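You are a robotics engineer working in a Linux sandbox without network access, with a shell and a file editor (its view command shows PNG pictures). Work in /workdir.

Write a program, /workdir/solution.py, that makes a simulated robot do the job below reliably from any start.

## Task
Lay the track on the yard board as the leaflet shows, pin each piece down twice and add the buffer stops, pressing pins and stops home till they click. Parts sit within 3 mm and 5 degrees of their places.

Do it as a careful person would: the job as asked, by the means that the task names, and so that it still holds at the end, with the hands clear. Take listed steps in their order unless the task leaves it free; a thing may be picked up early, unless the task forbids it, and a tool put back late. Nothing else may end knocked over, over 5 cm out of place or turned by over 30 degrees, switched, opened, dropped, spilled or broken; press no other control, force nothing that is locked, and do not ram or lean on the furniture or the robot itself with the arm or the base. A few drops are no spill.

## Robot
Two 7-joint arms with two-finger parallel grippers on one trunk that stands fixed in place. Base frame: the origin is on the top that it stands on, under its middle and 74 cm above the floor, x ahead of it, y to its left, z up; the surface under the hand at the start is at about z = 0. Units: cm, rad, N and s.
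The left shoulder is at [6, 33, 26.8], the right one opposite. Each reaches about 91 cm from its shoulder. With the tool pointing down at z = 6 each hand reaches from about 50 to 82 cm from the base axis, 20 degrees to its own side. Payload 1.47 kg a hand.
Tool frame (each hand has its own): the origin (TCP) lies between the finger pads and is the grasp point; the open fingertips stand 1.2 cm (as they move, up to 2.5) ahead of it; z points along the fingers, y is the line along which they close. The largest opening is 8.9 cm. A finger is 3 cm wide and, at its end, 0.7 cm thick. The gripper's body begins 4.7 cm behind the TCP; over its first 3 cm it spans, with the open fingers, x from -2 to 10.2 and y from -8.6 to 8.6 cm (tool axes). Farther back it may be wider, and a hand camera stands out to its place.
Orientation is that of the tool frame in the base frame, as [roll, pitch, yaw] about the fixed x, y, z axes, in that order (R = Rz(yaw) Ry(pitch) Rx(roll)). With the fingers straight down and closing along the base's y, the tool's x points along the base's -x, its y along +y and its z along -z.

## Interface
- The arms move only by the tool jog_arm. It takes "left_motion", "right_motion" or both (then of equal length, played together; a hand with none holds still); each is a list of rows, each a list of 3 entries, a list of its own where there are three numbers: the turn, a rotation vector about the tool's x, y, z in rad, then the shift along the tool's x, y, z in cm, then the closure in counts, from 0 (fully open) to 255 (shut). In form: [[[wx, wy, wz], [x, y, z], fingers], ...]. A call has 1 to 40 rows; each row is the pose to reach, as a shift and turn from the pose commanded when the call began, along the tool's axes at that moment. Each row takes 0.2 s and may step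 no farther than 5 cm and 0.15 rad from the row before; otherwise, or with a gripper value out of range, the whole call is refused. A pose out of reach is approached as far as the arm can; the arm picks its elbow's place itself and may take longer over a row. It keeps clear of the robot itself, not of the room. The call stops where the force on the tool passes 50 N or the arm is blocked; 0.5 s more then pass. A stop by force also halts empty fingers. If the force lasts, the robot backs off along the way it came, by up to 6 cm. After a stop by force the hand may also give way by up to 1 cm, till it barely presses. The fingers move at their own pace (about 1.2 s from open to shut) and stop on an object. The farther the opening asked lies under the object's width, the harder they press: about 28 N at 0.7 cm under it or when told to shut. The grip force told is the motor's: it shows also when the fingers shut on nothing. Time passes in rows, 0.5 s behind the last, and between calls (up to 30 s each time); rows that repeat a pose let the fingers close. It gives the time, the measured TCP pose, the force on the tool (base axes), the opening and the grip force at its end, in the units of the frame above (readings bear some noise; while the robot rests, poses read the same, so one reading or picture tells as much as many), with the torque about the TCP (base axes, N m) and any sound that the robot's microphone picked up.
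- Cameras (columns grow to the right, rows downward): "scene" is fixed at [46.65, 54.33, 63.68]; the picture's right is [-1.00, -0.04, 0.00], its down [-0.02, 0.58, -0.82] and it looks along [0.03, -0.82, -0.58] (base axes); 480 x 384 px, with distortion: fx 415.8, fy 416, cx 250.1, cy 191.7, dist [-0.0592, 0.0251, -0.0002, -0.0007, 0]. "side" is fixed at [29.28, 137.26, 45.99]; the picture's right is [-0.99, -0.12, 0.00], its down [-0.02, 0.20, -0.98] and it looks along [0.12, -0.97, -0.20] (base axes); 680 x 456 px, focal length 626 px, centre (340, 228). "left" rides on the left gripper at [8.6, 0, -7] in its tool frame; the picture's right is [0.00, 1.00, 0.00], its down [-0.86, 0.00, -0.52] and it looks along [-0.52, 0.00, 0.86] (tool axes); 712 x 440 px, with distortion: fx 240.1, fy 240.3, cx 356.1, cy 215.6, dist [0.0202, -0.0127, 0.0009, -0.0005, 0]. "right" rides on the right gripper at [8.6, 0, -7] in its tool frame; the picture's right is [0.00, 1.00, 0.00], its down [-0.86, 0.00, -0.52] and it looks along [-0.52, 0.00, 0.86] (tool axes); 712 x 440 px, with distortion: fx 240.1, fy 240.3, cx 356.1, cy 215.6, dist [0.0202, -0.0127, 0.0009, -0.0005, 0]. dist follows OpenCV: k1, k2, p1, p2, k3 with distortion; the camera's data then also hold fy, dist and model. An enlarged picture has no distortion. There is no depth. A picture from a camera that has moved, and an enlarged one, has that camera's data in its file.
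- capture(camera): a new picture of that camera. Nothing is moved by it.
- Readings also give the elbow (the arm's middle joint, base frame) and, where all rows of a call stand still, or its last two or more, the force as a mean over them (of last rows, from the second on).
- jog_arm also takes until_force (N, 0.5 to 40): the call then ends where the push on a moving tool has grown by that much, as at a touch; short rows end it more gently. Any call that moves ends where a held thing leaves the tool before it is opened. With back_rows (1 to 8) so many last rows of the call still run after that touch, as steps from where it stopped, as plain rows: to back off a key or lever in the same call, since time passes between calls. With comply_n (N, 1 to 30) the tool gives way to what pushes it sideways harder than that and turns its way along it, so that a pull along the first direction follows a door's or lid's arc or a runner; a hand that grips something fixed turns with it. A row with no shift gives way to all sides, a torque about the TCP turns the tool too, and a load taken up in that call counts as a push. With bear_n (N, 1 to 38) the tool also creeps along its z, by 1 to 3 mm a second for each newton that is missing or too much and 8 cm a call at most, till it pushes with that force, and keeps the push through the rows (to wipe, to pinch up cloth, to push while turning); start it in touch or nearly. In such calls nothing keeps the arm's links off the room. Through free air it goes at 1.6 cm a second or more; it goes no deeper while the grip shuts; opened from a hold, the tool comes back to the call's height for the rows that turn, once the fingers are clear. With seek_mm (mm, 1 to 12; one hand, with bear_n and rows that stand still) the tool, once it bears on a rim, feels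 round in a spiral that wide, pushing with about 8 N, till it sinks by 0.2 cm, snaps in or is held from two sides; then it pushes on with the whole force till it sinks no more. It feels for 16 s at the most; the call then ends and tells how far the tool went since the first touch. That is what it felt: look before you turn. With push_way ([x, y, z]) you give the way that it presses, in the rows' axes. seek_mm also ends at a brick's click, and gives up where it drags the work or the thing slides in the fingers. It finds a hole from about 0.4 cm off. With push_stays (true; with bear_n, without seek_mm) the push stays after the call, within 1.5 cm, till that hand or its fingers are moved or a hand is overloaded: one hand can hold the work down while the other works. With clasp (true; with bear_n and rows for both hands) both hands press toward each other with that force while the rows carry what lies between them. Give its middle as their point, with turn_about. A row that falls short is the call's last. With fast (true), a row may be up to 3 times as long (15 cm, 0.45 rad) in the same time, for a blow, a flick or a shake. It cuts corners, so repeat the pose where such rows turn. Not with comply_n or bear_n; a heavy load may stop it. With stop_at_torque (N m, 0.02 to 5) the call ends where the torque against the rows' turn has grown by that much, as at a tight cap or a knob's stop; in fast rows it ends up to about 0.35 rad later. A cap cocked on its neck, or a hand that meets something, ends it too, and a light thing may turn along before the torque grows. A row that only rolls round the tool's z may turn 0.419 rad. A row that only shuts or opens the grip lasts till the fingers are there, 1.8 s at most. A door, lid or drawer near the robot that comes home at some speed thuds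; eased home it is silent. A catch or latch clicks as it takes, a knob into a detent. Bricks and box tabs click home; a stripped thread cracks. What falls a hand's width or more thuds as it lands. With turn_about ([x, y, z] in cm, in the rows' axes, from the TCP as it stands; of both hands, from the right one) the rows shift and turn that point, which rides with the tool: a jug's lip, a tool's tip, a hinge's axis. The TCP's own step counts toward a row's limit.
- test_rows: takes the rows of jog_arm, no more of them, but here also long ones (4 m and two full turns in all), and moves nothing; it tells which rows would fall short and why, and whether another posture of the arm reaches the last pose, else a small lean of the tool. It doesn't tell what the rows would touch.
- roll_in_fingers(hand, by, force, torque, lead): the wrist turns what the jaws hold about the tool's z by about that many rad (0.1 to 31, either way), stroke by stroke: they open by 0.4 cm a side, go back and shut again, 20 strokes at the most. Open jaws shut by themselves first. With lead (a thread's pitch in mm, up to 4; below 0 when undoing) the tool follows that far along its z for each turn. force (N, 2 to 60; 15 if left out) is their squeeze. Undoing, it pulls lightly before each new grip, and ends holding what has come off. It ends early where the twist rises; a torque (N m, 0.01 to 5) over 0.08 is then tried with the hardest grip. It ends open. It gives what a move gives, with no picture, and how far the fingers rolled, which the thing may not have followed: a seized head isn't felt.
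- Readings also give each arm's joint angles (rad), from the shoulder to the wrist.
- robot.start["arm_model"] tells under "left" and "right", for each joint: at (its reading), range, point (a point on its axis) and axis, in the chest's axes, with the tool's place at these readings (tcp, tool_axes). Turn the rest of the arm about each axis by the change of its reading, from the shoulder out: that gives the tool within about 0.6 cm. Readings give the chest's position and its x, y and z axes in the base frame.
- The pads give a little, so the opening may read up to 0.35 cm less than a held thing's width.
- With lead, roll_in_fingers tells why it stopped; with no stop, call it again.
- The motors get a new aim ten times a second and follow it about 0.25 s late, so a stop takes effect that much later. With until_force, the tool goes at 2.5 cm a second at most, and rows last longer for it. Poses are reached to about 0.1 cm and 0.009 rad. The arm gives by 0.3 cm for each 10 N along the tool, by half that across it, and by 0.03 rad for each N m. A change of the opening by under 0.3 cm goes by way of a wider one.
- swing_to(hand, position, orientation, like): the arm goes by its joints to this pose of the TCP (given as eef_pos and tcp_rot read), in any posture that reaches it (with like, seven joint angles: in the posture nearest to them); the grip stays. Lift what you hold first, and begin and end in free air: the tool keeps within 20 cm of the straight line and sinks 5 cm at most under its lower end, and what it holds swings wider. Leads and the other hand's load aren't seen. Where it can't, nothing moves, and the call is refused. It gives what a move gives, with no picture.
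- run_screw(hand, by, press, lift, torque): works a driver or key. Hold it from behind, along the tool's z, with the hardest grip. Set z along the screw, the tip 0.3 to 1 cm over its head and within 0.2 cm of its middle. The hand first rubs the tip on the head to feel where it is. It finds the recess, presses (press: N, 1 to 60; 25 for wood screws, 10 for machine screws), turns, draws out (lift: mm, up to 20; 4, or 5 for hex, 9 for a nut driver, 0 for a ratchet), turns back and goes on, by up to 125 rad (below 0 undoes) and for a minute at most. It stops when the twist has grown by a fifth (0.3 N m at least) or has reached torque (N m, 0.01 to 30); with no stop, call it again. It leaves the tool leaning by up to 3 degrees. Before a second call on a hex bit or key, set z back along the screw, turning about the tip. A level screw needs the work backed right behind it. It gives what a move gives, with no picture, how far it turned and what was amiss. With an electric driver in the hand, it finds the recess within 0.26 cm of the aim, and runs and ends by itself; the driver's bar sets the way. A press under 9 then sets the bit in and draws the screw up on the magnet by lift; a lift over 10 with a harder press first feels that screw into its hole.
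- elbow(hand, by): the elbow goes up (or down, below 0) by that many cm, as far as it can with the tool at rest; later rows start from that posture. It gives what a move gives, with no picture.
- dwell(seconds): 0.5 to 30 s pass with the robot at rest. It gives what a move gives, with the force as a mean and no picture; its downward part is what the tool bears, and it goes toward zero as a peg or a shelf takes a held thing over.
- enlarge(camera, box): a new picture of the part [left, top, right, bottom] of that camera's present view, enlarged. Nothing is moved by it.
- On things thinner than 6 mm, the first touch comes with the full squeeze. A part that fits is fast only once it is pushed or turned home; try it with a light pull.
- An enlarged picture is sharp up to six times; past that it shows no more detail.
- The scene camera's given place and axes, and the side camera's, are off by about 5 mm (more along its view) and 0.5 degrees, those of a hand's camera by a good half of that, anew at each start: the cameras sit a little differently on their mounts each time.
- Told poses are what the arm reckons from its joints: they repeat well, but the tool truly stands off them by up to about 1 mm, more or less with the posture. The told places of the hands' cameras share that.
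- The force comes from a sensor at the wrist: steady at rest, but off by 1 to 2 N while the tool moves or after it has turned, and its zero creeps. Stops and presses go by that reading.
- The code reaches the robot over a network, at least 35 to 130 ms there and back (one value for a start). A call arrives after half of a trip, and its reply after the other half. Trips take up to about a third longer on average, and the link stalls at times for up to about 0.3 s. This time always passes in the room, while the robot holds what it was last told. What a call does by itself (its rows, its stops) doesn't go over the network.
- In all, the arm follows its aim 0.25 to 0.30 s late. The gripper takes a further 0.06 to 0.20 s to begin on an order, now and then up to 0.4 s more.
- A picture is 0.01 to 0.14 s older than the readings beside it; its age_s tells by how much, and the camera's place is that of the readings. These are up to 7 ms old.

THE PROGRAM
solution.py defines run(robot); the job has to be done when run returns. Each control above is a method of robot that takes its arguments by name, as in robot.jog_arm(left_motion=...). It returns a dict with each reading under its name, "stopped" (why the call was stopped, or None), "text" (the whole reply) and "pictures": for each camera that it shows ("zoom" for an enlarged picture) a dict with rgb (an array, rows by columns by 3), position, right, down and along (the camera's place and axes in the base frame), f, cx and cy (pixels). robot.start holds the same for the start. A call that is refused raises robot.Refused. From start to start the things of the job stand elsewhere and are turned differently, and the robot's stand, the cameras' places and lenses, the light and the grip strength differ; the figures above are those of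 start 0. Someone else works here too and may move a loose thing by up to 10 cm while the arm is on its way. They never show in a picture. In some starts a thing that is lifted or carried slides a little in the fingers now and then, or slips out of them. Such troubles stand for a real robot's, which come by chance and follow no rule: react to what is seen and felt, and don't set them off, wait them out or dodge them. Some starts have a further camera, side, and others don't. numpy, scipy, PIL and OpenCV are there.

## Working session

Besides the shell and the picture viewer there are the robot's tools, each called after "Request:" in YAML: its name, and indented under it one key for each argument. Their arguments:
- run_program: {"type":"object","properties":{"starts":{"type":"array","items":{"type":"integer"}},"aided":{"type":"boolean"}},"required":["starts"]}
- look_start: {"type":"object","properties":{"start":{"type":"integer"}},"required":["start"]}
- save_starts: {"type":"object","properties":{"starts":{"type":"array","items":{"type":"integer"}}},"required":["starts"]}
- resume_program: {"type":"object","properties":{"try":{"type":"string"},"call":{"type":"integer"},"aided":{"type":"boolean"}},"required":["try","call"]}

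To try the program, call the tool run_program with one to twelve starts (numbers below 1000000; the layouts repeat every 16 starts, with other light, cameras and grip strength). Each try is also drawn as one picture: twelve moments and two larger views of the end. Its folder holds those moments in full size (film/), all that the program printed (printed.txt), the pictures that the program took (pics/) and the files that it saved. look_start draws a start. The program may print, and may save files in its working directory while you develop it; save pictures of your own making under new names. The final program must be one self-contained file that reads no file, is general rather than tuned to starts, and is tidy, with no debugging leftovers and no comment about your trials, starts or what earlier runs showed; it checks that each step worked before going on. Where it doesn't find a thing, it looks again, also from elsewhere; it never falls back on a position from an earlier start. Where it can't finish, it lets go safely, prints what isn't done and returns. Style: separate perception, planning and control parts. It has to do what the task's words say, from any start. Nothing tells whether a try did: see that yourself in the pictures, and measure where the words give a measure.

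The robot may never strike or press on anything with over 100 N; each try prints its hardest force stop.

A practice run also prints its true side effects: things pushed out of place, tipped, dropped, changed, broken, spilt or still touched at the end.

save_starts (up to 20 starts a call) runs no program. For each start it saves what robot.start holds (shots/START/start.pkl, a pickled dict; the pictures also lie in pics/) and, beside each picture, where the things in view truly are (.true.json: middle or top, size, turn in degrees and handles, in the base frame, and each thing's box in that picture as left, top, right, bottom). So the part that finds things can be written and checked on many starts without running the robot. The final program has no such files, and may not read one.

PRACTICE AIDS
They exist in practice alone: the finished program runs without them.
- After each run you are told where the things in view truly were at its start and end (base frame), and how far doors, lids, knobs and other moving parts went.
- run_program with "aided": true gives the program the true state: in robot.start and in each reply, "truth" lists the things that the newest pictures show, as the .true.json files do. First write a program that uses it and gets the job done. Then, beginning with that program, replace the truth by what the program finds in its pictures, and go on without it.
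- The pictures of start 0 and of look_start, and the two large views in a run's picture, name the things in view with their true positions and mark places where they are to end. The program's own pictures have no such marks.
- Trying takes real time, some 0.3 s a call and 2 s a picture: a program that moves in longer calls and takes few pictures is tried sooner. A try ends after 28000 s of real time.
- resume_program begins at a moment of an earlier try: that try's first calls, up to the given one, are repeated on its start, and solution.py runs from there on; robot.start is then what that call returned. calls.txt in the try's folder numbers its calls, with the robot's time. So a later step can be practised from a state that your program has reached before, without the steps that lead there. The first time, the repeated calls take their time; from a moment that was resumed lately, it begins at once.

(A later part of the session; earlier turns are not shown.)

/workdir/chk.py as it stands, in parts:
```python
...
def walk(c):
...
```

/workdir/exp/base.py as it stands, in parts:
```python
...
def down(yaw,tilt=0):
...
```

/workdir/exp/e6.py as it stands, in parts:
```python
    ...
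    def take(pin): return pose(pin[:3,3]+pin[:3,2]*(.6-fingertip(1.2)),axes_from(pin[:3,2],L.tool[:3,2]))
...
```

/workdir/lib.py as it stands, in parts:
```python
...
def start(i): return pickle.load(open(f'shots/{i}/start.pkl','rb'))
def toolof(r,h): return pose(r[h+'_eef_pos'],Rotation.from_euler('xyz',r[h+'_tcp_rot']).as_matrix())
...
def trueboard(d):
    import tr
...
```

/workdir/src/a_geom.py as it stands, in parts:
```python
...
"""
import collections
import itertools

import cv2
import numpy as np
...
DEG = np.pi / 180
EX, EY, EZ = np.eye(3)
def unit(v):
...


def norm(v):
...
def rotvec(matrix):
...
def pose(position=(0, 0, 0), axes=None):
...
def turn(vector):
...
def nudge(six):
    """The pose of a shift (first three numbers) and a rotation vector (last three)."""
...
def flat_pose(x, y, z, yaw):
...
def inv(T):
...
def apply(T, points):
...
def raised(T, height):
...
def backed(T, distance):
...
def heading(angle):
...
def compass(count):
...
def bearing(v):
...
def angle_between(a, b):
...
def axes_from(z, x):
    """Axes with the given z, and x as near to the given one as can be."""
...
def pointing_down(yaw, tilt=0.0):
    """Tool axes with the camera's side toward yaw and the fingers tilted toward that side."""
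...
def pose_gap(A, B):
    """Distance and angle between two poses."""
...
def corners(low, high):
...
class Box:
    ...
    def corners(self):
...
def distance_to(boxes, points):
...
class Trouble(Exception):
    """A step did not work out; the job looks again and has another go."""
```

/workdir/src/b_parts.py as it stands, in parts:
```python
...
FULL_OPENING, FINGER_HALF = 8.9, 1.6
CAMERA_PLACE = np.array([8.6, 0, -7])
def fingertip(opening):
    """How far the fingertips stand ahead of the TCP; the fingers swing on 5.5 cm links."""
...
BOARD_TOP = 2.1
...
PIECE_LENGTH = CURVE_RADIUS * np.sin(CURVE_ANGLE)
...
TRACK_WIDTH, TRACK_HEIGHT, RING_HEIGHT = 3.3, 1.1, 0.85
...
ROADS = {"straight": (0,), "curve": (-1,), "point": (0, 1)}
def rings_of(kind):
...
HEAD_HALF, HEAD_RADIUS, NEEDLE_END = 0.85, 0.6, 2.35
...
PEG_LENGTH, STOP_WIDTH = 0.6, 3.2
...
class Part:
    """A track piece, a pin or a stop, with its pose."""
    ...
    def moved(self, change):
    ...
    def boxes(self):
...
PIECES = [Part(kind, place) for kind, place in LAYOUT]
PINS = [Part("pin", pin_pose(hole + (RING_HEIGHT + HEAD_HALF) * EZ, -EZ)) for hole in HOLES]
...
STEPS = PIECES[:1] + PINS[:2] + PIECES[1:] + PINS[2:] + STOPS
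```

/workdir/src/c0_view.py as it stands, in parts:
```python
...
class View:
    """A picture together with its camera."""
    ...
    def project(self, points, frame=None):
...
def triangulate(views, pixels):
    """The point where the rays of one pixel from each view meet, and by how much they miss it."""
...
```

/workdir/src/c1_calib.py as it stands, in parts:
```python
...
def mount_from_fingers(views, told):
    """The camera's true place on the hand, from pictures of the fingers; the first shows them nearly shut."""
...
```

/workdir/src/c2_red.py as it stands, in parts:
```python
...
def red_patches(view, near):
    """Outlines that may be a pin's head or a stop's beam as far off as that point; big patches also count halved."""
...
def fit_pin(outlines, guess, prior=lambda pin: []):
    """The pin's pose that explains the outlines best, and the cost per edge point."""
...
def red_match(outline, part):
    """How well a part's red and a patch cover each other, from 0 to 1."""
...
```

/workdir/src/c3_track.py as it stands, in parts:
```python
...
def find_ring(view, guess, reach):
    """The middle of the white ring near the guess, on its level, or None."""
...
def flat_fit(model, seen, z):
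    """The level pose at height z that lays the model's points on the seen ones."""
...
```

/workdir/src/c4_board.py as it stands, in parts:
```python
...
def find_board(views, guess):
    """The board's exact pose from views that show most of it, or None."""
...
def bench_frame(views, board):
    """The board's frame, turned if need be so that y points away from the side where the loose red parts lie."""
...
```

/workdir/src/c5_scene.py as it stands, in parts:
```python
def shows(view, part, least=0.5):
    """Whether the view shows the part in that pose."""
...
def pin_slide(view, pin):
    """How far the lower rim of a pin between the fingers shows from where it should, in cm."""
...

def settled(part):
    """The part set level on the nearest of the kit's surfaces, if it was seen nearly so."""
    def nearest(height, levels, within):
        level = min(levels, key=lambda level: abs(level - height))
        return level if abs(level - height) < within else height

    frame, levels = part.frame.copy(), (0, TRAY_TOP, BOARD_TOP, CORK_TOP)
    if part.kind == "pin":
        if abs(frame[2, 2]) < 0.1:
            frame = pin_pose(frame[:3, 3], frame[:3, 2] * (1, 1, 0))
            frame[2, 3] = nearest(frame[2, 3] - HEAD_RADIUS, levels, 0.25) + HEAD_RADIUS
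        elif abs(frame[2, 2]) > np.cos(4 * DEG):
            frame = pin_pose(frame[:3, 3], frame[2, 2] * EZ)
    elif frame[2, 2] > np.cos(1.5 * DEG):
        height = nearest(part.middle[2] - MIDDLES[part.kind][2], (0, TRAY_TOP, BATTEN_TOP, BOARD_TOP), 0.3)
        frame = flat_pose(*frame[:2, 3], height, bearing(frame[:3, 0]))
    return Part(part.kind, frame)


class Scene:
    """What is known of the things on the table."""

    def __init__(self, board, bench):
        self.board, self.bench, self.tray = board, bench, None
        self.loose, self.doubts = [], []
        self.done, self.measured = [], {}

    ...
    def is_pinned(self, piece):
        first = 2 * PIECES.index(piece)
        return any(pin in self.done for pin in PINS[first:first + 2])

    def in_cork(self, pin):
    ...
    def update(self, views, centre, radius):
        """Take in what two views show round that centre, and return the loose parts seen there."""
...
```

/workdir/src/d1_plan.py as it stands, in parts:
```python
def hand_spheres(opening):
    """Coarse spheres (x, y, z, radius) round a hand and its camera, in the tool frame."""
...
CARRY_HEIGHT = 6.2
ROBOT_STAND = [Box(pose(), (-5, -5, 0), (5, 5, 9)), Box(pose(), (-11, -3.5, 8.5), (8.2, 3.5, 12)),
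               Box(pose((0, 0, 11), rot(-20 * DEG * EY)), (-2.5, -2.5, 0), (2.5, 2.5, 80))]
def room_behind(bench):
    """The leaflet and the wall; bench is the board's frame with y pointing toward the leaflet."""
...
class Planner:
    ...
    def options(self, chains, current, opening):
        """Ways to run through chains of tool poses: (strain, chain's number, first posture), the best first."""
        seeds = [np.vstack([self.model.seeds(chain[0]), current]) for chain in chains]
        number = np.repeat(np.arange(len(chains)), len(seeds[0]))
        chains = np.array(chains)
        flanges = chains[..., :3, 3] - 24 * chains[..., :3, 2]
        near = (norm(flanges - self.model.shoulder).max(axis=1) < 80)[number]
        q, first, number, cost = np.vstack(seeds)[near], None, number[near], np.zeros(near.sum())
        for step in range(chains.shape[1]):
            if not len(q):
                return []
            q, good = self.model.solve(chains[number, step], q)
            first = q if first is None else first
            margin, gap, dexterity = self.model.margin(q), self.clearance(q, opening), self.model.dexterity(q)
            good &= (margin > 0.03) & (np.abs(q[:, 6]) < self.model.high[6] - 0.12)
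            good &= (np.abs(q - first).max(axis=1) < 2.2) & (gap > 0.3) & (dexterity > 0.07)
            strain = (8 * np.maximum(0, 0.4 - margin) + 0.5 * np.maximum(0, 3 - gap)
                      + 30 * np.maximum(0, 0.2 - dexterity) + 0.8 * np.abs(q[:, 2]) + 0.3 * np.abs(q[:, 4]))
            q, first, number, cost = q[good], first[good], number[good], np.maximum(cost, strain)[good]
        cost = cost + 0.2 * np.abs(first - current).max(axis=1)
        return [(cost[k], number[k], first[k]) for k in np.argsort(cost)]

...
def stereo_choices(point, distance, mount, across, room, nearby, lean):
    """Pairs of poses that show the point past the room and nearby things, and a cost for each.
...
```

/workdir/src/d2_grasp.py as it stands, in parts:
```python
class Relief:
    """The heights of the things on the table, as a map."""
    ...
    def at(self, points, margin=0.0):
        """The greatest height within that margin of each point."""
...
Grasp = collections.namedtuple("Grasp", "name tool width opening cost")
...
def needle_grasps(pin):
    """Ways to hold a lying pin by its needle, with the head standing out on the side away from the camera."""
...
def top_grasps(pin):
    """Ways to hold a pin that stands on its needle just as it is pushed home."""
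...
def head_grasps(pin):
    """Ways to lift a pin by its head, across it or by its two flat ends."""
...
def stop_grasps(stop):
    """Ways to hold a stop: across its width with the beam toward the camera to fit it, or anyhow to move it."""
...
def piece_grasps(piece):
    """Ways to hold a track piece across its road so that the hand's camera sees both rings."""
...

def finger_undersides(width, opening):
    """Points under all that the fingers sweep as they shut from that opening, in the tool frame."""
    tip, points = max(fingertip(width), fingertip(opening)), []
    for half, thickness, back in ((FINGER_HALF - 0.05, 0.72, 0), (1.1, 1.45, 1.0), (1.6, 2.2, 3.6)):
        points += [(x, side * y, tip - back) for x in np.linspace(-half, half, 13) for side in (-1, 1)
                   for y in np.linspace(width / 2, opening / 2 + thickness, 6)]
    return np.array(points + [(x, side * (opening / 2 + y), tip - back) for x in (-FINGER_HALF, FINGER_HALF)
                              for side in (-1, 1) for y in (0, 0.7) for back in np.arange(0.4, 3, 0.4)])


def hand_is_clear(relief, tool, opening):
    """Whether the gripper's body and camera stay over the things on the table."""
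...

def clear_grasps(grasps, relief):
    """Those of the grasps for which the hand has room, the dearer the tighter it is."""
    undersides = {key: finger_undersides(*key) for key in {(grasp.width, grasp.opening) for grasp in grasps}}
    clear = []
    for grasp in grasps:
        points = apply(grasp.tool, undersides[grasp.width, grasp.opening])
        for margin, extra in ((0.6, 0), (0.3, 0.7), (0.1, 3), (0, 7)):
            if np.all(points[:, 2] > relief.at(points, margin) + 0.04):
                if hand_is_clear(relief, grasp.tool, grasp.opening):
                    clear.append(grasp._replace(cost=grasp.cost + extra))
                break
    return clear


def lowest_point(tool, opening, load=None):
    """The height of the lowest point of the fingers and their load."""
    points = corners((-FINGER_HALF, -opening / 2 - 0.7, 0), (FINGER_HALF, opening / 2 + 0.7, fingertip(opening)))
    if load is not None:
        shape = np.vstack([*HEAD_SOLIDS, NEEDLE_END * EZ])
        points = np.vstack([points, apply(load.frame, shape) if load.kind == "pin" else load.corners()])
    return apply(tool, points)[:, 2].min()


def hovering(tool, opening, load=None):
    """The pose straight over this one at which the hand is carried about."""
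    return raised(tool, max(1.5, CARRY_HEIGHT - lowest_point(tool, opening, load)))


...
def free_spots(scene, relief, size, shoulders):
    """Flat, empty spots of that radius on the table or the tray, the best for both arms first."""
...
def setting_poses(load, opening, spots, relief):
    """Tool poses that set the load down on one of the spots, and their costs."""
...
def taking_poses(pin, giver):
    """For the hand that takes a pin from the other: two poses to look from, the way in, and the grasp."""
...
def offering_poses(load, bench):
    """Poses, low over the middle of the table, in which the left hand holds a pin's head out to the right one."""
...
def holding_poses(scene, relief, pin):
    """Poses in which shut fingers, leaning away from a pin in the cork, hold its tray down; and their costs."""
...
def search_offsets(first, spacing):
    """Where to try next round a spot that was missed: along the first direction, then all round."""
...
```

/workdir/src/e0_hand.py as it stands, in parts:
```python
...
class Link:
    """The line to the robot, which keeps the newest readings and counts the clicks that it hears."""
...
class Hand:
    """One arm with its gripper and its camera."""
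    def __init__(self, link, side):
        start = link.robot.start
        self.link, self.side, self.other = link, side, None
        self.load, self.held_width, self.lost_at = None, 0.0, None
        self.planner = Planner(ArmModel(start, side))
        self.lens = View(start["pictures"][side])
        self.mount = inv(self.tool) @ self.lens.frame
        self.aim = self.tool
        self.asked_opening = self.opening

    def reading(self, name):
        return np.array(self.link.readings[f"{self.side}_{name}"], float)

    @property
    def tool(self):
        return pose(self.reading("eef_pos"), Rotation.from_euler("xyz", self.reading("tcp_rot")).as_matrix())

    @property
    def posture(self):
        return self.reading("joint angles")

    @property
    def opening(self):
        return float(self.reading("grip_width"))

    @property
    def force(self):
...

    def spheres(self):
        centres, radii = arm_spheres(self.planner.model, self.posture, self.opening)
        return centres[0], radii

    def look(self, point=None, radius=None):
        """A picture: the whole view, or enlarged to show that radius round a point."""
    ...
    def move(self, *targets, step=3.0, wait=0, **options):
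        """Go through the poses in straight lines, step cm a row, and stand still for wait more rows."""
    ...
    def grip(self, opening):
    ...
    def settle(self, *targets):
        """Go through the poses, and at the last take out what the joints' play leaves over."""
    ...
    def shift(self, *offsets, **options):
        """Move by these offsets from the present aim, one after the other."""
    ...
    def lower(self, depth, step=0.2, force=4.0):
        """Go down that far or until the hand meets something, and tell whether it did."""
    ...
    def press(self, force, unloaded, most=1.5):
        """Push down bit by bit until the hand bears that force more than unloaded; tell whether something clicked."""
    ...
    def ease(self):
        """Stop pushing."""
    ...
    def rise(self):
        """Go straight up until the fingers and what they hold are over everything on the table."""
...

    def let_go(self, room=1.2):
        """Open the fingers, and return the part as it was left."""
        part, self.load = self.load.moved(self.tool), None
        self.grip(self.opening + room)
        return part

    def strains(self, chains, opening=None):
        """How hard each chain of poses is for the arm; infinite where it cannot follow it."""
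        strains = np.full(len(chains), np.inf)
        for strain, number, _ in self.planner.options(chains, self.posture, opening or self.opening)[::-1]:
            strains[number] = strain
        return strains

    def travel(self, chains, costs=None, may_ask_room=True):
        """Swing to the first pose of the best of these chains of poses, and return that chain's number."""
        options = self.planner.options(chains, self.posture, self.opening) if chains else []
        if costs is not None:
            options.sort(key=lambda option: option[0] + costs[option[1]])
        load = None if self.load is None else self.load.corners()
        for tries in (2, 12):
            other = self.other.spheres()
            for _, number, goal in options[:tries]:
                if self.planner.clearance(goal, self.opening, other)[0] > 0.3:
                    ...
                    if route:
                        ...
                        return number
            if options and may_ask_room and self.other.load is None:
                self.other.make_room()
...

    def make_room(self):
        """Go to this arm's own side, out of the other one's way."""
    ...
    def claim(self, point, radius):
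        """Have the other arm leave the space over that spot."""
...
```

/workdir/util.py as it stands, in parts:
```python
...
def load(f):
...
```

```bash
cd /workdir && grep -h "^T " runs/01[3-7]_start12/log.txt | cut -c1-420 | grep -v "^T (\[" | head -40; cat exp/tb.py
```

```text
T board 1 [-0.02  0.01  0.25] -0.13:-0.2(-0,0) -0.03:-0.1(0,0) 0.12:1.4(0,0) 0.14:3.7(0,0) 0.14:5.1(-0,0)
T board 0.3 [0.02 0.   0.25] -0.15:0.0(0,0) 0.04:-0.2(0,0) 0.13:1.6(0,0) 0.14:3.8(0,0) 0.16:5.0(-0,0)
T board 0.15 [-0.03  0.    0.29] -0.14:0.3(-0,0) -0.00:-0.1(-0,-0) 0.13:1.1(0,0) 0.16:2.3(0,0) 0.27:3.5(1,1)
T ring [ 0.14 -0.01  0.  ]
T ring 0.35 [-0.03  0.03  0.28] -0.17:0.0(-0,0) 0.05:-0.1(-0,0) 0.17:0.0(0,0) 0.19:2.5(-0,-0) 0.20:4.5(1,1) 0.20:5.4(0,1)
T ring 0.2 [0.   0.   0.24] -0.12:-0.1(-0,0) 0.09:0.1(0,0) 0.18:0.0(0,0) 0.38:0.0(0,-0) 0.48:0.5(-0,-1) 0.57:2.0(0,-3) 0.67:1.9(-1,-2)
T ring 0 [-0.01 -0.02  0.25] -0.03:0.2(0,0) 0.06:0.0(0,-0) 0.19:1.4(0,-0) 0.20:3.7(1,0) 0.20:5.0(1,0) 0.20:7.3(2,0) 0.20:8.7(2,1) 0.21:10.9(2,1) 0.21:11.6(2,1) 0.23:13.5(1,0) 0.24:14.8(1,1) 0.24:15.7(1,0) 0.25:18.2(1,1) 0.25:18.9(1,1) 0.33:19.9(-0,1) 0.35:21.4(0,1)
T ring [0.12 0.01 0.  ]
T ring 0 [0.02 0.02 0.24] -0.13:0.2(-0,-0) 0.09:0.2(0,0) 0.20:0.2(-0,0) 0.20:3.1(1,0) 0.20:3.7(-0,1) 0.20:6.6(1,1) 0.20:7.9(1,1) 0.19:10.3(1,1) 0.19:11.4(1,1) 0.22:13.5(1,1) 0.23:14.6(1,1) 0.23:15.0(0,1) 0.23:17.9(1,1) 0.28:18.3(-0,1) 0.29:19.7(0,1) 0.34:20.7(0,1) 0.35:23.5(1,2)
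T [0.11 0.01 0.  ] (0, 0) [-0.11 -0.02 -0.07] [0.85 0.42 3.2 ]
T [0.11 0.   0.  ] (0.1, 0) [ 0.1  -0.07 -0.27] [-0.14  0.    0.2 ]
T [0.08 0.03 0.  ] (-0.1, 0) [-0.06 -0.03 -0.08] [0.28 0.14 2.4 ]
T [ 0.09 -0.01  0.  ] (0.2, 0) [ 0.15  0.04 -0.21] [ 0.14 -0.    0.  ]
T [ 0.09 -0.01  0.  ] (-0.2, 0) [-0.23 -0.03 -0.1 ] [1.06 0.35 3.5 ]
T [ 0.09 -0.02  0.  ] (0.3, 0) [ 0.32 -0.06 -0.25] [0. 0. 0.]
T [ 0.18 -0.01  0.  ] (0.4, 0) [ 0.37 -0.03 -0.23] [-0.14  0.    0.1 ]
T [ 0.24 -0.03  0.  ] (0, 0.2) [ 0.    0.2  -0.24] [-0.07 -0.07  0.4 ]
T [0.16 0.03 0.  ] (0, -0.2) [-0.1  -0.19 -0.1 ] [0.99 0.56 3.4 ]
T [0.14 0.03 0.  ] (0, 0.3) [ 0.    0.32 -0.08] [-0.   -0.14  2.4 ]
T [0.17 0.03 0.  ] (0, -0.3) [-0.09 -0.28 -0.08] [1.06 0.49 3.3 ]
T ring 0 [-0.01  0.03  0.28] -0.14:0.1(0,0) 0.06:0.1(0,0) 0.15:0.1(0,-0) 0.27:0.0(0,0) 0.42:1.0(-0,-0) 0.55:1.9(-1,-2) 0.70:1.6(-1,-1) 0.87:1.4(-0,-1) 0.89:3.9(1,0) 0.91:3.8(-1,-0) 0.99:5.4(2,0) 1.06:6.4(0,0) 1.13:7.7(1,0) 1.37:6.1(-0,0) 1.50:6.5(-0,0) 1.51:8.6(1,1) 1.51:10.3(2,1) 1.52:13.3(4,2) 1.52:14.9(5,2) 1.53:16.4(6,3) 1.53:19.5(8,4) 1.56:21.2(9,4) 1.57:24.2(11,5)
T ring0 [[-23.54  -3.34   2.94]
T ring1 [[-11.73  -3.42   2.93]
T hole2 [[-7.   -3.36  2.  ]
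T hole4 [[ 9.76 -3.38  2.06]
T touch 7.1
T touch 6.97
T touch 7.79
from lib import *
for i in sorted(map(int,os.listdir('shots'))):
    s=start(i); B=trueboard('start%d'%i); out=[]; t=time.time(); V=[]
    for k,p in s['pictures'].items():
        v=View(p); V.append(v)
        if k in('left','right'): v.tool=toolof(s,k); v.opening=8.9
        P,sc=spot_board(v,np.array([45.,0,0]),80,.4,np.arange(0,360,2.5)*DEG); d,a=pose_gap(P,B)
        r,c=np.nonzero(red_mask(v)); x,y,_=apply(inv(flat_pose(*B[:2,3],0,135*DEG)),v.on_level(np.column_stack([c,r]),1.2)).T; m=(abs(x)<50)&(abs(y)>9)&(abs(y)<30)
        out.append('%s %.2f %s %d/%d'%(k[:2],sc,'%.1f'%d if d<4 and a<.1 else 'X',(y[m]<0).sum(),(y[m]>0).sum()))
    print(i,' | '.join(out))
print(time.time()-t)
```

```bash
cd /workdir && python3 - <<'E'
import re
def sub(f,a,b,n=1):
    s=open(f).read(); assert s.count(a)>=1,(f,a); open(f,'w').write(s.replace(a,b) if n==0 else s.replace(a,b,n))
s=open('src/d2_grasp.py').read()
i=s.index('def clear_grasps'); j=s.index('def lowest_point')
s=s[:i]+'''def tightness(grasp, relief):
    """A cost that grows as the room for the hand shrinks; infinite where there is none."""
    points = apply(grasp.tool, finger_undersides(grasp.width, grasp.opening))
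    for margin, cost in ((0.6, 0), (0.3, 0.7), (0.1, 3), (0, 7)):
        if np.all(points[:, 2] > relief.at(points, margin) + 0.04):
            return cost if hand_is_clear(relief, grasp.tool, grasp.opening) else np.inf
    return np.inf


def places_of(goal):
    """The frames in which a part fills its place; a straight may lie either way round."""
    return [goal.frame] + [goal.frame @ flat_pose(PIECE_LENGTH, 0, 0, np.pi)] * (goal.kind == "straight")


def neighbours(part, others, gap):
    """Those of the others that come within that gap of the part, the nearest first."""
    gaps = [distance_to(part.boxes(), other.corners()).min() for other in others]
    return [others[k] for k in np.argsort(gaps) if gaps[k] < gap and others[k] is not part]


'''+s[j:]
s=s.replace('def finger_undersides','@functools.lru_cache\ndef finger_undersides')
open('src/d2_grasp.py','w').write(s)
sub('src/a_geom.py','import collections\n','import collections\nimport contextlib\nimport functools\n')
sub('src/e0_hand.py','''        self.load, self.held_width, self.lost_at = None, 0.0, None
''','''        self.load, self.held_width, self.taken_at, self.lost_at = None, 0.0, None, None
        self.steadying = False
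''')
sub('src/e0_hand.py','''    def spheres(self):''','''    @property
    def is_free(self):
        return self.load is None and not self.steadying

    def spheres(self):''')
sub('src/e0_hand.py','self.other.load is None','self.other.is_free',0)
sub('src/e0_hand.py','''    def let_go(self''','''    def take(self, part, grasp):
        """Shut the fingers on a part, which they centre between them; its pose is then kept in the tool frame."""
        width = self.grip(0)
        if abs(width - grasp.width) > min(0.45, 0.7 * grasp.width):
            self.grip(max(grasp.opening, width + 0.5))
            raise Trouble(f"the {self.side} hand missed the {part.kind}")
        error = inv(self.tool) @ grasp.tool
        kept = nudge(np.r_[error[:3, 3] * (1, 0, 1), rotvec(error[:3, :3]) * EY])
        self.load, self.held_width, self.taken_at = part.moved(kept @ inv(grasp.tool)), width, self.tool

    def let_go(self''')
sub('src/e0_hand.py','''        for strain, number, _ in self.planner.options(chains, self.posture, opening or self.opening)[::-1]:
            strains[number] = strain
        return strains
''','''        for strain, number, _ in self.planner.options(chains, self.posture, opening or self.opening)[::-1]:
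            strains[number] = strain
        return strains

    def efforts(self, grasps, relief):
        """What each grasp would cost this hand in all; infinite where it has no room or no reach."""
        efforts = np.array([grasp.cost + tightness(grasp, relief) for grasp in grasps])
        fit = np.flatnonzero(np.isfinite(efforts))
        if len(fit):
            efforts[fit] += self.strains([approach(grasps[k].tool, grasps[k].opening) for k in fit], grasps[0].opening)
        return efforts
''')
sub('src/e0_hand.py','self.planner.options(chains, self.posture, self.opening) if chains else []','self.planner.options(chains, self.posture, self.opening)')
sub('src/e0_hand.py','''            options.sort(key=lambda option: option[0] + costs[option[1]])
''','''            options = sorted((one for one in options if np.isfinite(costs[one[1]])), key=lambda one: one[0] + costs[one[1]])
''')
sub('src/d1_plan.py','''        seeds = [np.vstack([self.model.seeds''','''        if not chains:
            return []
        seeds = [np.vstack([self.model.seeds''')
sub('src/d2_grasp.py','''def hovering(tool, opening, load=None):
    """The pose straight over this one at which the hand is carried about."""
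    return raised(tool, max(1.5, CARRY_HEIGHT - lowest_point(tool, opening, load)))
''','''def approach(tool, opening, load=None):
    """The way down to this pose, from the height at which the hand is carried about."""
    return [raised(tool, max(1.5, CARRY_HEIGHT - lowest_point(tool, opening, load))), tool]


def pinning_chains(load, ring):
    """Ways to bring a held pin's needle to a ring: each begins with the camera straight over it."""
    upright = axes_from(load.frame[:3, 2] + 2 * EZ, EX).T
    tip, chains = apply(load.frame, NEEDLE_END * EZ), []
    for yaw in compass(12):
        axes = pointing_down(yaw) @ upright
        over, tool = approach(pose(ring - axes @ tip, axes), 2 * HEAD_RADIUS, load)
        chains.append([pose(-CAMERA_PLACE[0] * heading(yaw)) @ over, over, tool])
    return chains


def hand_gap(tool, opening, others):
    """The least gap between a hand in that pose and the other spheres."""
    spheres = hand_spheres(opening)
    return (norm(apply(tool, spheres[:, :3])[:, None] - others[0]) - spheres[:, 3:] - others[1]).min()
''')
sub('src/c5_scene.py','''def settled(part):''','''def find_held_pin(views, guess):
    """The pose of a pin that the other hand holds out, near the guess."""
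    outlines = [max(red_patches(view, guess.middle), key=lambda outline: red_match(outline, guess), default=None)
                for view in views]
    if None not in outlines:
        pin = Part("pin", fit_pin(outlines, guess.frame)[0])
        near = norm(pin.middle - guess.middle) < 1.2 and angle_between(pin.frame[:3, 2], guess.frame[:3, 2]) < 15 * DEG
        if near and min(red_match(outline, pin) for outline in outlines) > 0.6:
            return pin
    raise Trouble("the pin does not sit well in the fingers")


def settled(part):''')
E
cat > src/e1_scout.py <<'E'
class Scout:
    """Takes the hands' cameras where they are needed, and keeps the scene up to date."""

    def __init__(self, left, right):
        self.left, self.right = left, right
        self.scene = Scene()

    def get_bearings(self, pictures):
        """Find the board and the cameras' true places, then look over the whole kit."""
        self.spot_board(pictures)
        self.calibrate(self.left)
        self.left.make_room()
        self.calibrate(self.right)
        self.measure_board()
        for along in (-32, -6, 20, 46):
            with contextlib.suppress(Trouble):
                self.observe(apply(self.scene.bench, (along, -13, 1)), 20, across=bearing(self.scene.bench[:3, 0]))

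    def set_board(self, board, bench):
        self.scene.board = board
        self.scene.bench = board if board[:3, 0] @ bench[:3, 0] > 0 else board @ turn(np.pi * EZ)
        self.left.planner.room = self.right.planner.room = ROBOT_STAND + room_behind(self.scene.bench)

    def spot_board(self, pictures):
        """Find the board roughly in the first pictures; failing that, turn the hands' cameras and look again."""
        hands = self.left, self.right
        views = [View(pictures["scene"])] + [View(pictures[hand.side], hand.tool, hand.mount, hand.opening) for hand in hands]
        for twist in (-0.5, 1.0, -0.5, None):
            board, score = max((match_board(view, 45 * EX, 80, 0.4, compass(144)) for view in views), key=lambda one: one[1])
            if score > 0.2:
                return self.set_board(board, bench_frame(views, board))
            for hand in hands if twist else ():
                hand.move(raised(hand.aim, 2) @ turn(twist * EZ))
                views.append(hand.look())
        raise Trouble("the yard board is not to be seen")

    def measure_board(self):
        scene = self.scene
        for aside, radius in ((0, 19), (-5, 22), (2, 16)):
            views = self.stereo([self.right], apply(scene.bench, (0, aside, BOARD_TOP)), radius, bearing(scene.bench[:3, 0]))
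            board = find_board(views, scene.board)
            if board is not None:
                return self.set_board(board, scene.bench)
        raise Trouble("the holes in the yard board are not to be seen")

    def calibrate(self, hand):
        """Find how the hand's camera sits on its mount, from the fingers against a plain background."""
        bench, twists = self.scene.bench, np.array([0, 20, -20, 45, -45]) * DEG
        for along, aside in ((16, -46), (24, -36), (14, -26), (30, -48), (18, -12), (36, -20)):
            place = apply(bench, (along, aside, 22))
            with contextlib.suppress(Trouble):
                hand.travel([[pose(place, pointing_down(bearing(-bench[:3, 1]) + twist, 22 * DEG))] for twist in twists],
                            3 * np.abs(twists))
                views = []
                for opening in (2.0, FULL_OPENING):
                    hand.grip(opening)
                    views.append(hand.look(apply(hand.tool, 1.5 * EZ), 1.8 + 0.35 * opening))
                hand.mount = mount_from_fingers(views, hand.mount)
                break
        hand.grip(3.0)

    def stereo(self, hands, point, radius, across=None, nearby=()):
        """Two views of that radius round the point, by whichever of the hands gets there best."""
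        distance, best = np.interp(radius, (5, 10, 19, 20), (20, 24, 36, 42)), (np.inf,)
        for lean in np.array([0, 20, 35]) * DEG:
            for rank, hand in enumerate(hands):
                if best[0] > 2 + 5 * lean + 2 * rank:
                    pairs, costs = stereo_choices(point, distance, hand.mount, across, hand.planner.room, nearby, lean)
                    cost = np.min(hand.strains(pairs) + costs, initial=np.inf) + 2 * rank
                    best = min(best, (cost, hand, pairs, costs), key=lambda choice: choice[0])
        if not np.isfinite(best[0]):
            raise Trouble("no camera gets a view of that spot")
        _, hand, pairs, costs = best
        hand.claim(point, radius + 14)
        second = pairs[hand.travel(pairs, costs)][1]
        first_view = hand.look(point, radius)
        hand.move(second, step=4.5)
        return first_view, hand.look(point, radius)

    def observe(self, point, radius, hand=None, across=None, without=None):
        """Look round that point, with that hand if it can, and return the loose parts that show."""
        hand = hand or self.right
        nearby = [box for box in self.scene.boxes(without) if 0 < box.distance(point) < 5 and radius < 8]
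        views = self.stereo([one for one in (hand, hand.other) if one.is_free], point, radius, across, nearby)
        return self.scene.update(views, point, radius)

    def inspect(self, part, hand=None):
        """The part as it shows from close by. If it is gone, its surroundings are looked over."""
        radius, across = (10, bearing(part.frame[:3, 0])) if part.kind in ROADS else (5, None)
        seen = [one for one in self.observe(part.middle, radius, hand, across, part) if one.kind == part.kind]
        nearest = min(seen, key=lambda one: norm(one.middle - part.middle), default=None)
        if nearest is not None and norm(nearest.middle - part.middle) < 2.5:
            return nearest
        self.scene.forget(part)
        self.observe(part.middle, radius + 10, hand)
        raise Trouble(f"the {part.kind} is not where it was")

    def measure_place(self, step):
        """Find from close by where the holes or the socket of that step are; covered ones count as they were known."""
        scene, is_piece = self.scene, step in PIECES
        marks = apply(step.frame, rings_of(step.kind) * (1, 1, 0) if is_piece else [PEG_LENGTH * EZ])
        guesses = apply(scene.board, marks)
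        radius, across = (10, bearing(scene.goal(step).frame[:3, 0])) if is_piece else (6, None)
        views = self.stereo([self.right, self.left], guesses.mean(axis=0), radius, across)
        scene.update(views, guesses.mean(axis=0), radius)
        seen = [find_in_both(views, find_hole if is_piece else find_socket, guess) for guess in guesses]
        if all(place is not None for place in seen):
            board = flat_fit(marks, seen, 0) if is_piece else pose((seen[0] - guesses[0]) * (1, 1, 0)) @ scene.board
            scene.measured.update({one: board for one in [step] + (pins_of(step) if is_piece else [])})

    def search_plan(self):
        """Spots to look at for a missing part: unclear things first, then the table, row by row."""
        bench = self.scene.bench
        for aside, radius, twist in ((-14, 15, 0), (-28, 13, 0), (1, 13, 0), (-20, 11, 90), (-6, 11, 90)):
            for along in (20, 38, 56, 2, -16, -34):
                for _ in range(min(len(self.scene.doubts), 4)):
                    if self.scene.doubts:
                        yield self.scene.doubts.pop(), 5, None
                yield apply(bench, (along, aside, 1)), radius, bearing(bench[:3, 0]) + twist * DEG

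    def find(self, kind):
        """The loose parts of that kind; if none is known, the table is searched until one shows."""
        for point, radius, across in self.search_plan():
            parts = [part for part in self.scene.loose if part.kind == kind]
            if parts:
                self.scene.doubts += [point] * (across is None)
                return parts
            with contextlib.suppress(Trouble):
                self.observe(point, radius, across=across)
        raise Trouble(f"no loose {kind} is to be seen")


E
cat > src/e2_handle.py <<'E'
Way = collections.namedtuple("Way", "cost part hand grasps efforts")


class Handler:
    """Picks up loose parts, passes them from hand to hand and sets them down."""

    def __init__(self, scout):
        self.scout, self.scene, self.left, self.right = scout, scout.scene, scout.left, scout.right
        self.tried = []

    def relief(self, without=None):
        return Relief(self.scene.bench, self.scene.boxes(without))

    def times_tried(self, part, name=None):
        return sum(norm(place - part.middle) < 1.5 and name in (None, tried) for place, tried in self.tried)

    def plan(self, part, grasps, hands, goal=None):
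        """The cheapest way for one of the hands to take the part, and to bring it to the goal if there is one."""
        relief, ways = self.relief(part), []
        for hand in hands:
            efforts = hand.efforts(grasps, relief) + [6 * self.times_tried(part, grasp.name) for grasp in grasps]
            if goal is not None:
                efforts += np.min([hand.efforts([grasp._replace(tool=place @ inv(part.frame) @ grasp.tool, cost=0,
                                                                opening=grasp.width + 0.7) for grasp in grasps], relief)
                                   for place in places_of(goal)], axis=0)
            best = [k for k in np.argsort(efforts)[:24] if np.isfinite(efforts[k])]
            ways.append(Way(efforts.min(initial=np.inf), part, hand, [grasps[k] for k in best], efforts[best]))
        return min(ways, key=lambda way: way.cost)

    def pick(self, way):
        """Take hold of a part and lift it."""
        hand, part = way.hand, way.part
        self.tried.append((part.middle, way.grasps[0].name))
        hand.claim(part.middle, 14)
        grasp = way.grasps[hand.travel([approach(grasp.tool, grasp.opening) for grasp in way.grasps], way.efforts)]
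        hand.grip(grasp.opening)
        depth = max(part.corners()[:, 2].max() + 0.4 - lowest_point(grasp.tool, grasp.opening), 0.5)
        if hand.lower(hand.aim[2, 3] - grasp.tool[2, 3] - depth, step=0.5, force=6):
            raise Trouble(f"something is in the way over the {part.kind}")
        hand.settle(raised(grasp.tool, depth))
        if not shows(hand.look(part.middle, 12 if part.kind in ROADS else 3.5), part):
            raise Trouble(f"the {part.kind} has been moved")
        if hand.lower(depth):
            hand.shift(0.08 * EZ)
            if hand.tool[2, 3] > grasp.tool[2, 3] + 0.35:
                raise Trouble(f"the fingers do not get down round the {part.kind}")
        hand.take(part, grasp)
        self.scene.forget(part)
        hand.rise()

    def put_down(self, hand):
        """Set the hand's load down: a track piece where it came from, a small part on a free spot."""
        if hand.load.kind in ROADS:
            tools, costs = [hand.taken_at], [0]
        else:
            relief = self.relief()
            shoulders = [one.planner.model.shoulder for one in (self.left, self.right)]
            spots = free_spots(self.scene, relief, 3.8, shoulders) or free_spots(self.scene, relief, 2.6, shoulders)
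            tools, costs = setting_poses(hand.load, hand.opening, spots, relief)
        tool = tools[hand.travel([approach(tool, hand.opening, hand.load) for tool in tools], costs)]
        if not hand.lower(hand.aim[2, 3] - tool[2, 3] - 1, step=0.4):
            hand.lower(1.05, step=0.12, force=3)
        self.scene.loose.append(hand.let_go())
        hand.rise()

    def move_aside(self, part, may_clear=True):
        """Bring a small part to a free spot; if it is hemmed in, move a neighbour of it instead."""
        way = self.plan(part, head_grasps(part) if part.kind == "pin" else stop_grasps(part), [self.left, self.right])
        if way.grasps:
            self.pick(way)
            self.put_down(way.hand)
        elif may_clear:
            self.clear_round(part, 3.5)
        else:
            self.tried.append((part.middle, None))
            raise Trouble(f"the fingers find no room at the {part.kind}")

    def clear_round(self, part, gap):
        """Move aside one of the small parts that lie within that gap of this one."""
        small = [other for other in self.scene.loose if other.kind not in ROADS and not self.scene.in_cork(other)]
        blocker = min(neighbours(part, small, gap), key=self.times_tried, default=None)
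        if blocker is None:
            self.tried.append((part.middle, None))
            raise Trouble(f"no hand can get at the {part.kind}")
        self.move_aside(self.scout.inspect(blocker), may_clear=False)

    def plan_pin(self, pin):
        """The way to take a pin without setting it down again; it has no grasps if there is none."""
        if top_grasps(pin):
            way = self.plan(pin, top_grasps(pin), [self.right])
            return way._replace(cost=way.cost + 8)
        way = self.plan(pin, needle_grasps(pin), [self.left])
        return way if way.cost < 13 else way._replace(cost=20 + 3 * self.times_tried(pin), grasps=[])

    def fetch_pin(self):
        """Work toward having a pin in the right hand, needle down; an awkward one is first laid out in the open."""
        easiest = min(map(self.plan_pin, self.scout.find("pin")), key=lambda way: way.cost)
        way = self.plan_pin(self.scout.inspect(easiest.part, easiest.hand))
        if not way.grasps:
            self.move_aside(way.part)
        elif way.hand is self.left:
            self.pick(way)
            self.hand_over()
        elif self.scene.in_cork(way.part):
            self.pull_from_cork(way)
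        else:
            self.pick(way)

    def hand_over(self):
        """Pass the pin that the left hand holds by its needle to the right hand, which takes it by its head."""
        left, right = self.left, self.right
        offers, costs = offering_poses(left.load, self.scene.bench)
        right.grip(2 * HEAD_RADIUS + 1.6)
        costs = costs + right.strains([taking_poses(offer @ left.load.frame, offer) for offer in offers])
        left.travel([[offer] for offer in offers], costs)
        pin = left.load.moved(left.tool)
        poses = taking_poses(pin.frame, left.tool)
        right.travel([poses])
        first_view = right.look(pin.middle, 3)
        right.move(poses[1], step=4.5)
        pin = find_held_pin([first_view, right.look(pin.middle, 3)], pin)
        way_in, tool = taking_poses(pin.frame, left.tool)[2:]
        try:
            right.settle(backed(way_in, 2), way_in)
            if right.shift(tool[:3, 3] - way_in[:3, 3], step=0.35, until_force=4)["stopped"]:
                raise Trouble("the right hand meets something as it takes the pin")
            right.take(pin, Grasp("top", tool, 2 * HEAD_RADIUS, right.asked_opening, 0))
            left.let_go(1.8)
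        finally:
            right.move(backed(right.aim, 5), step=1.5)
        left.make_room()

    def pull_from_cork(self, way):
        """Draw a pin out of the cork with the right hand while the left one holds the tray down."""
        left = self.left
        holds, costs = holding_poses(self.scene, self.relief(), way.part)

        def efforts_beside(spheres):
            gaps = [min(hand_gap(tool, grasp.opening, spheres) for tool in approach(grasp.tool, grasp.opening))
                    for grasp in way.grasps]
            return np.where(np.array(gaps) > 0.5, way.efforts, np.inf)

        shape = hand_spheres(0)
        costs = np.add(costs, [efforts_beside((apply(hold, shape[:, :3]), shape[:, 3])).min() for hold in holds])
        left.claim(way.part.middle, 16)
        left.grip(0)
        hold = holds[left.travel([approach(hold, 0) for hold in holds], costs)]
        unloaded = left.force
        if not left.lower(left.aim[2, 3] - hold[2, 3] + 0.6) or left.tool[2, 3] > hold[2, 3] + 0.5:
            raise Trouble("the left hand does not find the cork")
        left.steadying = True
        try:
            left.press(18, unloaded)
            self.pick(way._replace(efforts=efforts_beside(left.spheres())))
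        finally:
            left.steadying = False
            left.move(left.tool, backed(left.tool, 6), step=1.5)
        left.make_room()


E
cat > src/f_job.py <<'E'
# ======================================================================================
# The job
# ======================================================================================

PRESS_FORCE = 17
TRIES_PER_STEP = 12
SETBACKS = (Trouble, ValueError, IndexError, cv2.error)


class Job:
    """Works through the leaflet's steps, and repeats each until it is seen or heard to be done."""

    def __init__(self, robot):
        self.link = Link(robot)
        self.left, self.right = Hand(self.link, "left"), Hand(self.link, "right")
        self.left.other, self.right.other = self.right, self.left
        self.scout = Scout(self.left, self.right)
        self.handler, self.scene = Handler(self.scout), self.scout.scene

    def open_steps(self):
        return [step for step in STEPS if step not in self.scene.done]

    def work(self):
        self.scout.get_bearings(self.link.robot.start["pictures"])
        tries = collections.Counter()
        while self.open_steps():
            step = self.open_steps()[0]
            tries[step] += 1
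            if tries[step] > TRIES_PER_STEP:
                raise Trouble(f"the {step.kind} does not go into its place")
            try:
                self.attempt(step)
                if not self.open_steps():
                    self.review()
            except SETBACKS:
                self.recover()

    def attempt(self, step):
        {"pin": self.pin_down, "stop": self.add_stop}.get(step.kind, self.lay_piece)(step)

    def recover(self):
        """After a setback: get both hands up and empty, and look for whatever fell."""
        for hand in (self.right, self.left):
            with contextlib.suppress(*SETBACKS):
                hand.rise()
        for hand in (self.right, self.left):
            with contextlib.suppress(*SETBACKS):
                if hand.load is not None:
                    self.handler.put_down(hand)
            with contextlib.suppress(*SETBACKS):
                hand.rise()
                if hand.lost_at is not None:
                    spot, hand.lost_at = hand.lost_at * (1, 1, 0) + EZ, None
                    self.scout.observe(spot, 14, hand)

    def review(self):
        """Look over the finished board; a step that no longer shows as done is opened again."""
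        for along in (-18, 0, 18):
            self.scout.observe(apply(self.scene.board, (along, 0, 3)), 11, across=bearing(self.scene.board[:3, 0]))

    def stand_clear(self):
        self.recover()
        for hand in (self.left, self.right):
            with contextlib.suppress(*SETBACKS):
                hand.make_room()

    def lay_piece(self, step):
        scene, hand = self.scene, self.right
        self.scout.measure_place(step)
        goal = scene.goal(step)
        if neighbours(goal, [part for part in scene.loose if part.kind not in ROADS], 0.5):
            return self.handler.clear_round(goal, 0.5)
        piece = self.scout.inspect(min(self.scout.find(step.kind), key=lambda part: norm(part.middle - goal.middle)))
        if ring_error(piece, goal) > 0.2:
            way = self.handler.plan(piece, piece_grasps(piece), [hand], goal)
            if not way.grasps:
                hemmed_in = not self.handler.plan(piece, piece_grasps(piece), [hand]).grasps
                return self.handler.clear_round(piece if hemmed_in else goal, 3.5)
            self.handler.pick(way)
            piece = self.scout.inspect(self.set_piece(hand, goal))
        if ring_error(piece, goal) <= 0.2:
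            scene.forget(piece)
            scene.done.append(step)

    def set_piece(self, hand, goal):
        """Bring the held piece down between the shoulders of its road, end to end with the track before it."""
        places = places_of(goal)
        tools = [place @ inv(hand.load.frame) for place in places]
        relief = self.handler.relief()
        place = places[hand.travel([approach(tool, hand.opening, hand.load) for tool in tools],
                                   [min(tightness(Grasp("fit", tool, hand.opening, hand.opening + 0.7, 0), relief), 50)
                                    for tool in tools])]
        ahead = 0.25 * goal.frame[:3, 0]
        for height in (1.6, 0.45):
            held = hand.load.moved(hand.tool)
            views = [hand.look(ring, 2) for ring in apply(held.frame, rings_of(held.kind))]
            hand.load = find_held_piece(views, held).moved(inv(hand.tool))
            target = pose(ahead + height * EZ) @ place @ inv(hand.load.frame)
            over = raised(target, hand.aim[2, 3] - target[2, 3])
            if hand.move(over, target, step=0.35, until_force=5)["stopped"]:
                raise Trouble(f"the {goal.kind} meets something over its place")
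        hand.settle(pose(-ahead) @ target)
        if hand.lower(0.6, step=0.1):
            hand.ease()
        piece = hand.let_go(0.8)
        self.scene.loose.append(piece)
        hand.rise()
        return piece

    def pin_down(self, step):
        scene = self.scene
        goal = scene.goal(step)
        standing = [part for part in scene.loose if part.kind == "pin" and part.frame[2, 2] < -0.97
                    and norm((part.middle - goal.middle)[:2]) < 0.5]
        if standing and not self.handler.times_tried(standing[0], "press") % 2:
            self.handler.tried.append((standing[0].middle, "press"))
            self.press_home(goal, HEAD_HALF)
            scene.forget(standing[0])
        else:
            self.handler.fetch_pin()
            if self.right.load is None:
                return
            if not self.insert_pin(self.right, goal):
                self.press_home(goal, HEAD_HALF)
        scene.done.append(step)

    def insert_pin(self, hand, goal):
        """Feel the held pin through its ring into the hole, press it and let go; tell whether it clicked."""
        over_hole = apply(goal.frame, HEAD_HALF * EZ)
        chains = pinning_chains(hand.load, over_hole)
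        _, over, tool = chains[hand.travel(chains)]
        held = hand.load.moved(hand.tool)
        if abs(pin_slide(hand.look(held.middle, 2), held.frame)) > 0.2:
            raise Trouble("the pin has slid in the fingers")
        ring = find_ring(hand.look(over_hole, 1.6), over_hole, 0.45)
        if ring is None:
            hand.lost_at = over_hole
            raise Trouble("the ring is not over its hole")
        hand.move(pose(ring - over_hole) @ over)
        for offset in search_offsets(tool[:3, 0], 0.27):
            hand.settle(pose(ring - over_hole + offset + 0.4 * EZ) @ tool)
            unloaded = hand.force
            if not hand.lower(0.4 + 0.6, step=0.12, force=3.5) or hand.tool[2, 3] < tool[2, 3] - 0.4:
                break
            hand.shift(0.5 * EZ)
        else:
            raise Trouble("the needle does not find the ring")
        self.feel_in(hand, pose((ring - over_hole) / 2 + offset - RING_HEIGHT * EZ) @ tool, 0.2, 9, unloaded)
        return self.push_and_leave(hand, unloaded)

    def feel_in(self, hand, tool, spacing, force, unloaded):
        """Try the spots round this pose, in which the load touches the board, until it sinks in under that force."""
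        self.clicks_before = self.link.clicks
        for offset in search_offsets(tool[:3, 0], spacing):
            hand.settle(pose(offset + 0.3 * EZ) @ tool)
            hand.press(force, unloaded, most=0.6)
            if hand.tool[2, 3] < tool[2, 3] - 0.27 or self.link.clicks > self.clicks_before:
                return
            hand.move(raised(hand.tool, 0.3), step=0.5)
        raise Trouble(f"the {hand.load.kind} does not find its hole")

    def push_and_leave(self, hand, unloaded):
        hand.press(PRESS_FORCE, unloaded)
        hand.ease()
        hand.let_go()
        hand.rise()
        return self.link.clicks > self.clicks_before

    def press_home(self, goal, top):
        """Press on a pin or a stop that stands in its place with shut fingertips, until it sits."""
        hand = self.right
        spot = goal.middle + top * EZ
        tools = [backed(pose(spot, pointing_down(yaw)), fingertip(0)) for yaw in compass(8)]
        hand.claim(spot, 14)
        hand.grip(0)
        tool = tools[hand.travel([approach(raised(tool, 0.7), 0) for tool in tools])]
        unloaded = hand.force
        hand.lower(hand.aim[2, 3] - tool[2, 3] + 0.2, step=0.15)
        clicked = hand.press(PRESS_FORCE + 6, unloaded)
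        seated = abs(hand.tool[2, 3] - tool[2, 3]) < 0.2
        hand.ease()
        hand.rise()
        if not (clicked or seated):
            hand.lost_at = spot
            raise Trouble(f"the {goal.kind} does not go home")

    def add_stop(self, step):
        scene, handler, hands = self.scene, self.handler, [self.right, self.left]
        self.scout.measure_place(step)
        goal = scene.goal(step)

        def plan(stop):
            return handler.plan(stop, [grasp for grasp in stop_grasps(stop) if grasp.name == "fit"], hands, goal)

        if neighbours(goal, scene.loose, 0.5):
            return handler.clear_round(goal, 0.5)
        easiest = min(map(plan, self.scout.find("stop")), key=lambda way: way.cost)
        way = plan(self.scout.inspect(easiest.part, easiest.hand))
        if not way.grasps:
            return handler.move_aside(way.part)
        handler.pick(way)
        hand = way.hand
        tool = raised(goal.frame, PEG_LENGTH) @ inv(hand.load.frame)
        hand.claim(goal.middle, 14)
        hand.travel([approach(tool, hand.opening, hand.load)])
        held = hand.load.moved(hand.tool)
        if not shows(hand.look(held.middle, 3), held, 0.65):
            raise Trouble("the stop has slid in the fingers")
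        if hand.lower(hand.aim[2, 3] - tool[2, 3] - 0.7, step=0.4, force=5):
            raise Trouble("the stop meets something over its socket")
        unloaded = hand.force
        self.feel_in(hand, tool, 0.25, 9, unloaded)
        if not self.push_and_leave(hand, unloaded):
            self.press_home(goal, 0.35)
        scene.done.append(step)


def run(robot):
    job = Job(robot)
    try:
        job.work()
    except SETBACKS as setback:
        print("Giving up:", setback)
    job.stand_clear()
    left_over = collections.Counter(step.kind for step in job.open_steps())
    print("Not done: " + ", ".join(f"{count} x {kind}" for kind, count in left_over.items()) if left_over else "Done.")
E
python3 - <<'E'
def sub(f,a,b,n=1):
    s=open(f).read(); assert s.count(a)>=1,(f,a); open(f,'w').write(s.replace(a,b) if n==0 else s.replace(a,b,n))
sub('src/c4_board.py','spot_board','match_board',0)
sub('src/c5_scene.py','''    def __init__(self, board, bench):
        self.board, self.bench, self.tray = board, bench, None''','''    def __init__(self):
        self.board, self.bench, self.tray = None, None, None''')
sub('src/c5_scene.py','''        first = 2 * PIECES.index(piece)
        return any(pin in self.done for pin in PINS[first:first + 2])
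''','''        return any(pin in self.done for pin in pins_of(piece))

    def forget(self, part):
        self.loose = [other for other in self.loose if other is not part]
''')
sub('src/c5_scene.py','''def settled(part):''','''def find_held_piece(views, guess):
    """The pose of a piece held level, from a view of each ring: the near one places it, the far one turns it."""
    rings = apply(guess.frame, rings_of(guess.kind))
    seen = [find_ring(view, ring, 1.1) for view, ring in zip(views, rings)]
    if any(place is None for place in seen):
        raise Trouble(f"the {guess.kind} has slid in the fingers")
    near, far = np.argsort(norm(rings - views[0].eye))
    seen[far] = seen[near] + unit(seen[far] - seen[near]) * norm(rings[1] - rings[0])
    return guess.moved(flat_fit(rings, seen, 0))


def ring_error(piece, goal):
    """How far the piece's rings are from their places; heights are seen less well and count half."""
    rings, places = (apply(part.frame, rings_of(goal.kind)) for part in (piece, goal))
    orders = (1, -1) if goal.kind == "straight" else (1,)
    return min(norm((rings[::order] - places) * (1, 1, 0.5)).max() for order in orders)


def find_in_both(views, finder, guess):
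    """A mark near the guess, where the rays to it from both views meet, or None."""
    seen = [finder(view, guess, 0.5) for view in views]
    if any(place is None for place in seen) or norm(seen[0] - seen[1]) > 0.25:
        return None
    return triangulate(views, [view.project(place) for view, place in zip(views, seen)])[0]


def settled(part):''')
s=open('src/b_parts.py').read().rstrip('\n')+'''


def pins_of(piece):
    first = 2 * PIECES.index(piece)
    return PINS[first:first + 2]


'''
open('src/b_parts.py','w').write(s)
E
cat > ed.py <<'E'
def sub(f,a,b,n=1):
    f=f if '/' in f else __import__('glob').glob('/workdir/src/'+f+'*')[0]
    s=open(f).read(); assert s.count(a)>=1,(f,a); assert n==0 or s.count(a)==1,('many',f,a); open(f,'w').write(s.replace(a,b))
def redef(f,name,new):
    """replace the def (function or method) of that name"""
    import ast,glob
    f=glob.glob('/workdir/src/'+f+'*')[0]; s=open(f).read(); L=s.split('\n')
    N=[n for n in ast.walk(ast.parse(s)) if isinstance(n,(ast.FunctionDef,ast.ClassDef)) and n.name==name]; assert len(N)==1,(name,len(N))
    n=N[0]; a=min([n.lineno]+[d.lineno for d in n.decorator_list])-1; b=n.end_lineno
    if not new.strip():
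        while b<len(L)-1 and not L[b].strip() and (n.col_offset==0 or L[b+1].strip()): b+=1
        L[a:b]=[]
    else: L[a:b]=new.strip('\n').split('\n')
    open(f,'w').write('\n'.join(L))
E
sed -i 's/spot_board/match_board/' exp/tb.py; python3 - <<'E'
from lib import *
o=[]
for i in sorted(map(int,os.listdir('shots'))):
    s=start(i); B=trueboard('start%d'%i); R=[]
    for k,p in s['pictures'].items():
        if k=='side': continue
        v=View(p)
        if k in('left','right'): v.tool=toolof(s,k); v.opening=8.9
        P,sc=match_board(v,np.array([45.,0,0]),80,.4,compass(144)); d,a=pose_gap(P,B); R.append((sc,d<4 and a<.1))
    o.append('%d:%.2f/%.2f'%(i,max([r[0] for r in R if r[1]]+[0]),max([r[0] for r in R if not r[1]]+[0])))
print(*o)
E
```

```text
0:0.78/0.00 1:0.70/0.00 2:0.73/0.00 3:0.75/0.00 4:0.75/0.00 5:0.78/0.24 6:0.77/0.00 7:0.75/0.00 8:0.76/0.00 9:0.76/0.00 10:0.74/0.00 11:0.77/0.00 12:0.77/0.00 13:0.75/0.00 14:0.73/0.00 15:0.72/0.00 16:0.76/0.00 17:0.73/0.00 18:0.76/0.00 19:0.69/0.00 20:0.78/0.00 21:0.76/0.24 22:0.75/0.00 23:0.78/0.00 24:0.71/0.00 25:0.77/0.00 26:0.67/0.00 27:0.77/0.00 28:0.75/0.00 29:0.75/0.00 30:0.75/0.00 31:0.68/0.00 33:0.71/0.00 35:0.75/0.00 36:0.72/0.00 42:0.75/0.00 44:0.76/0.00 47:0.72/0.00 63:0.76/0.00 100:0.74/0.00 1005:0.76/0.00
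```

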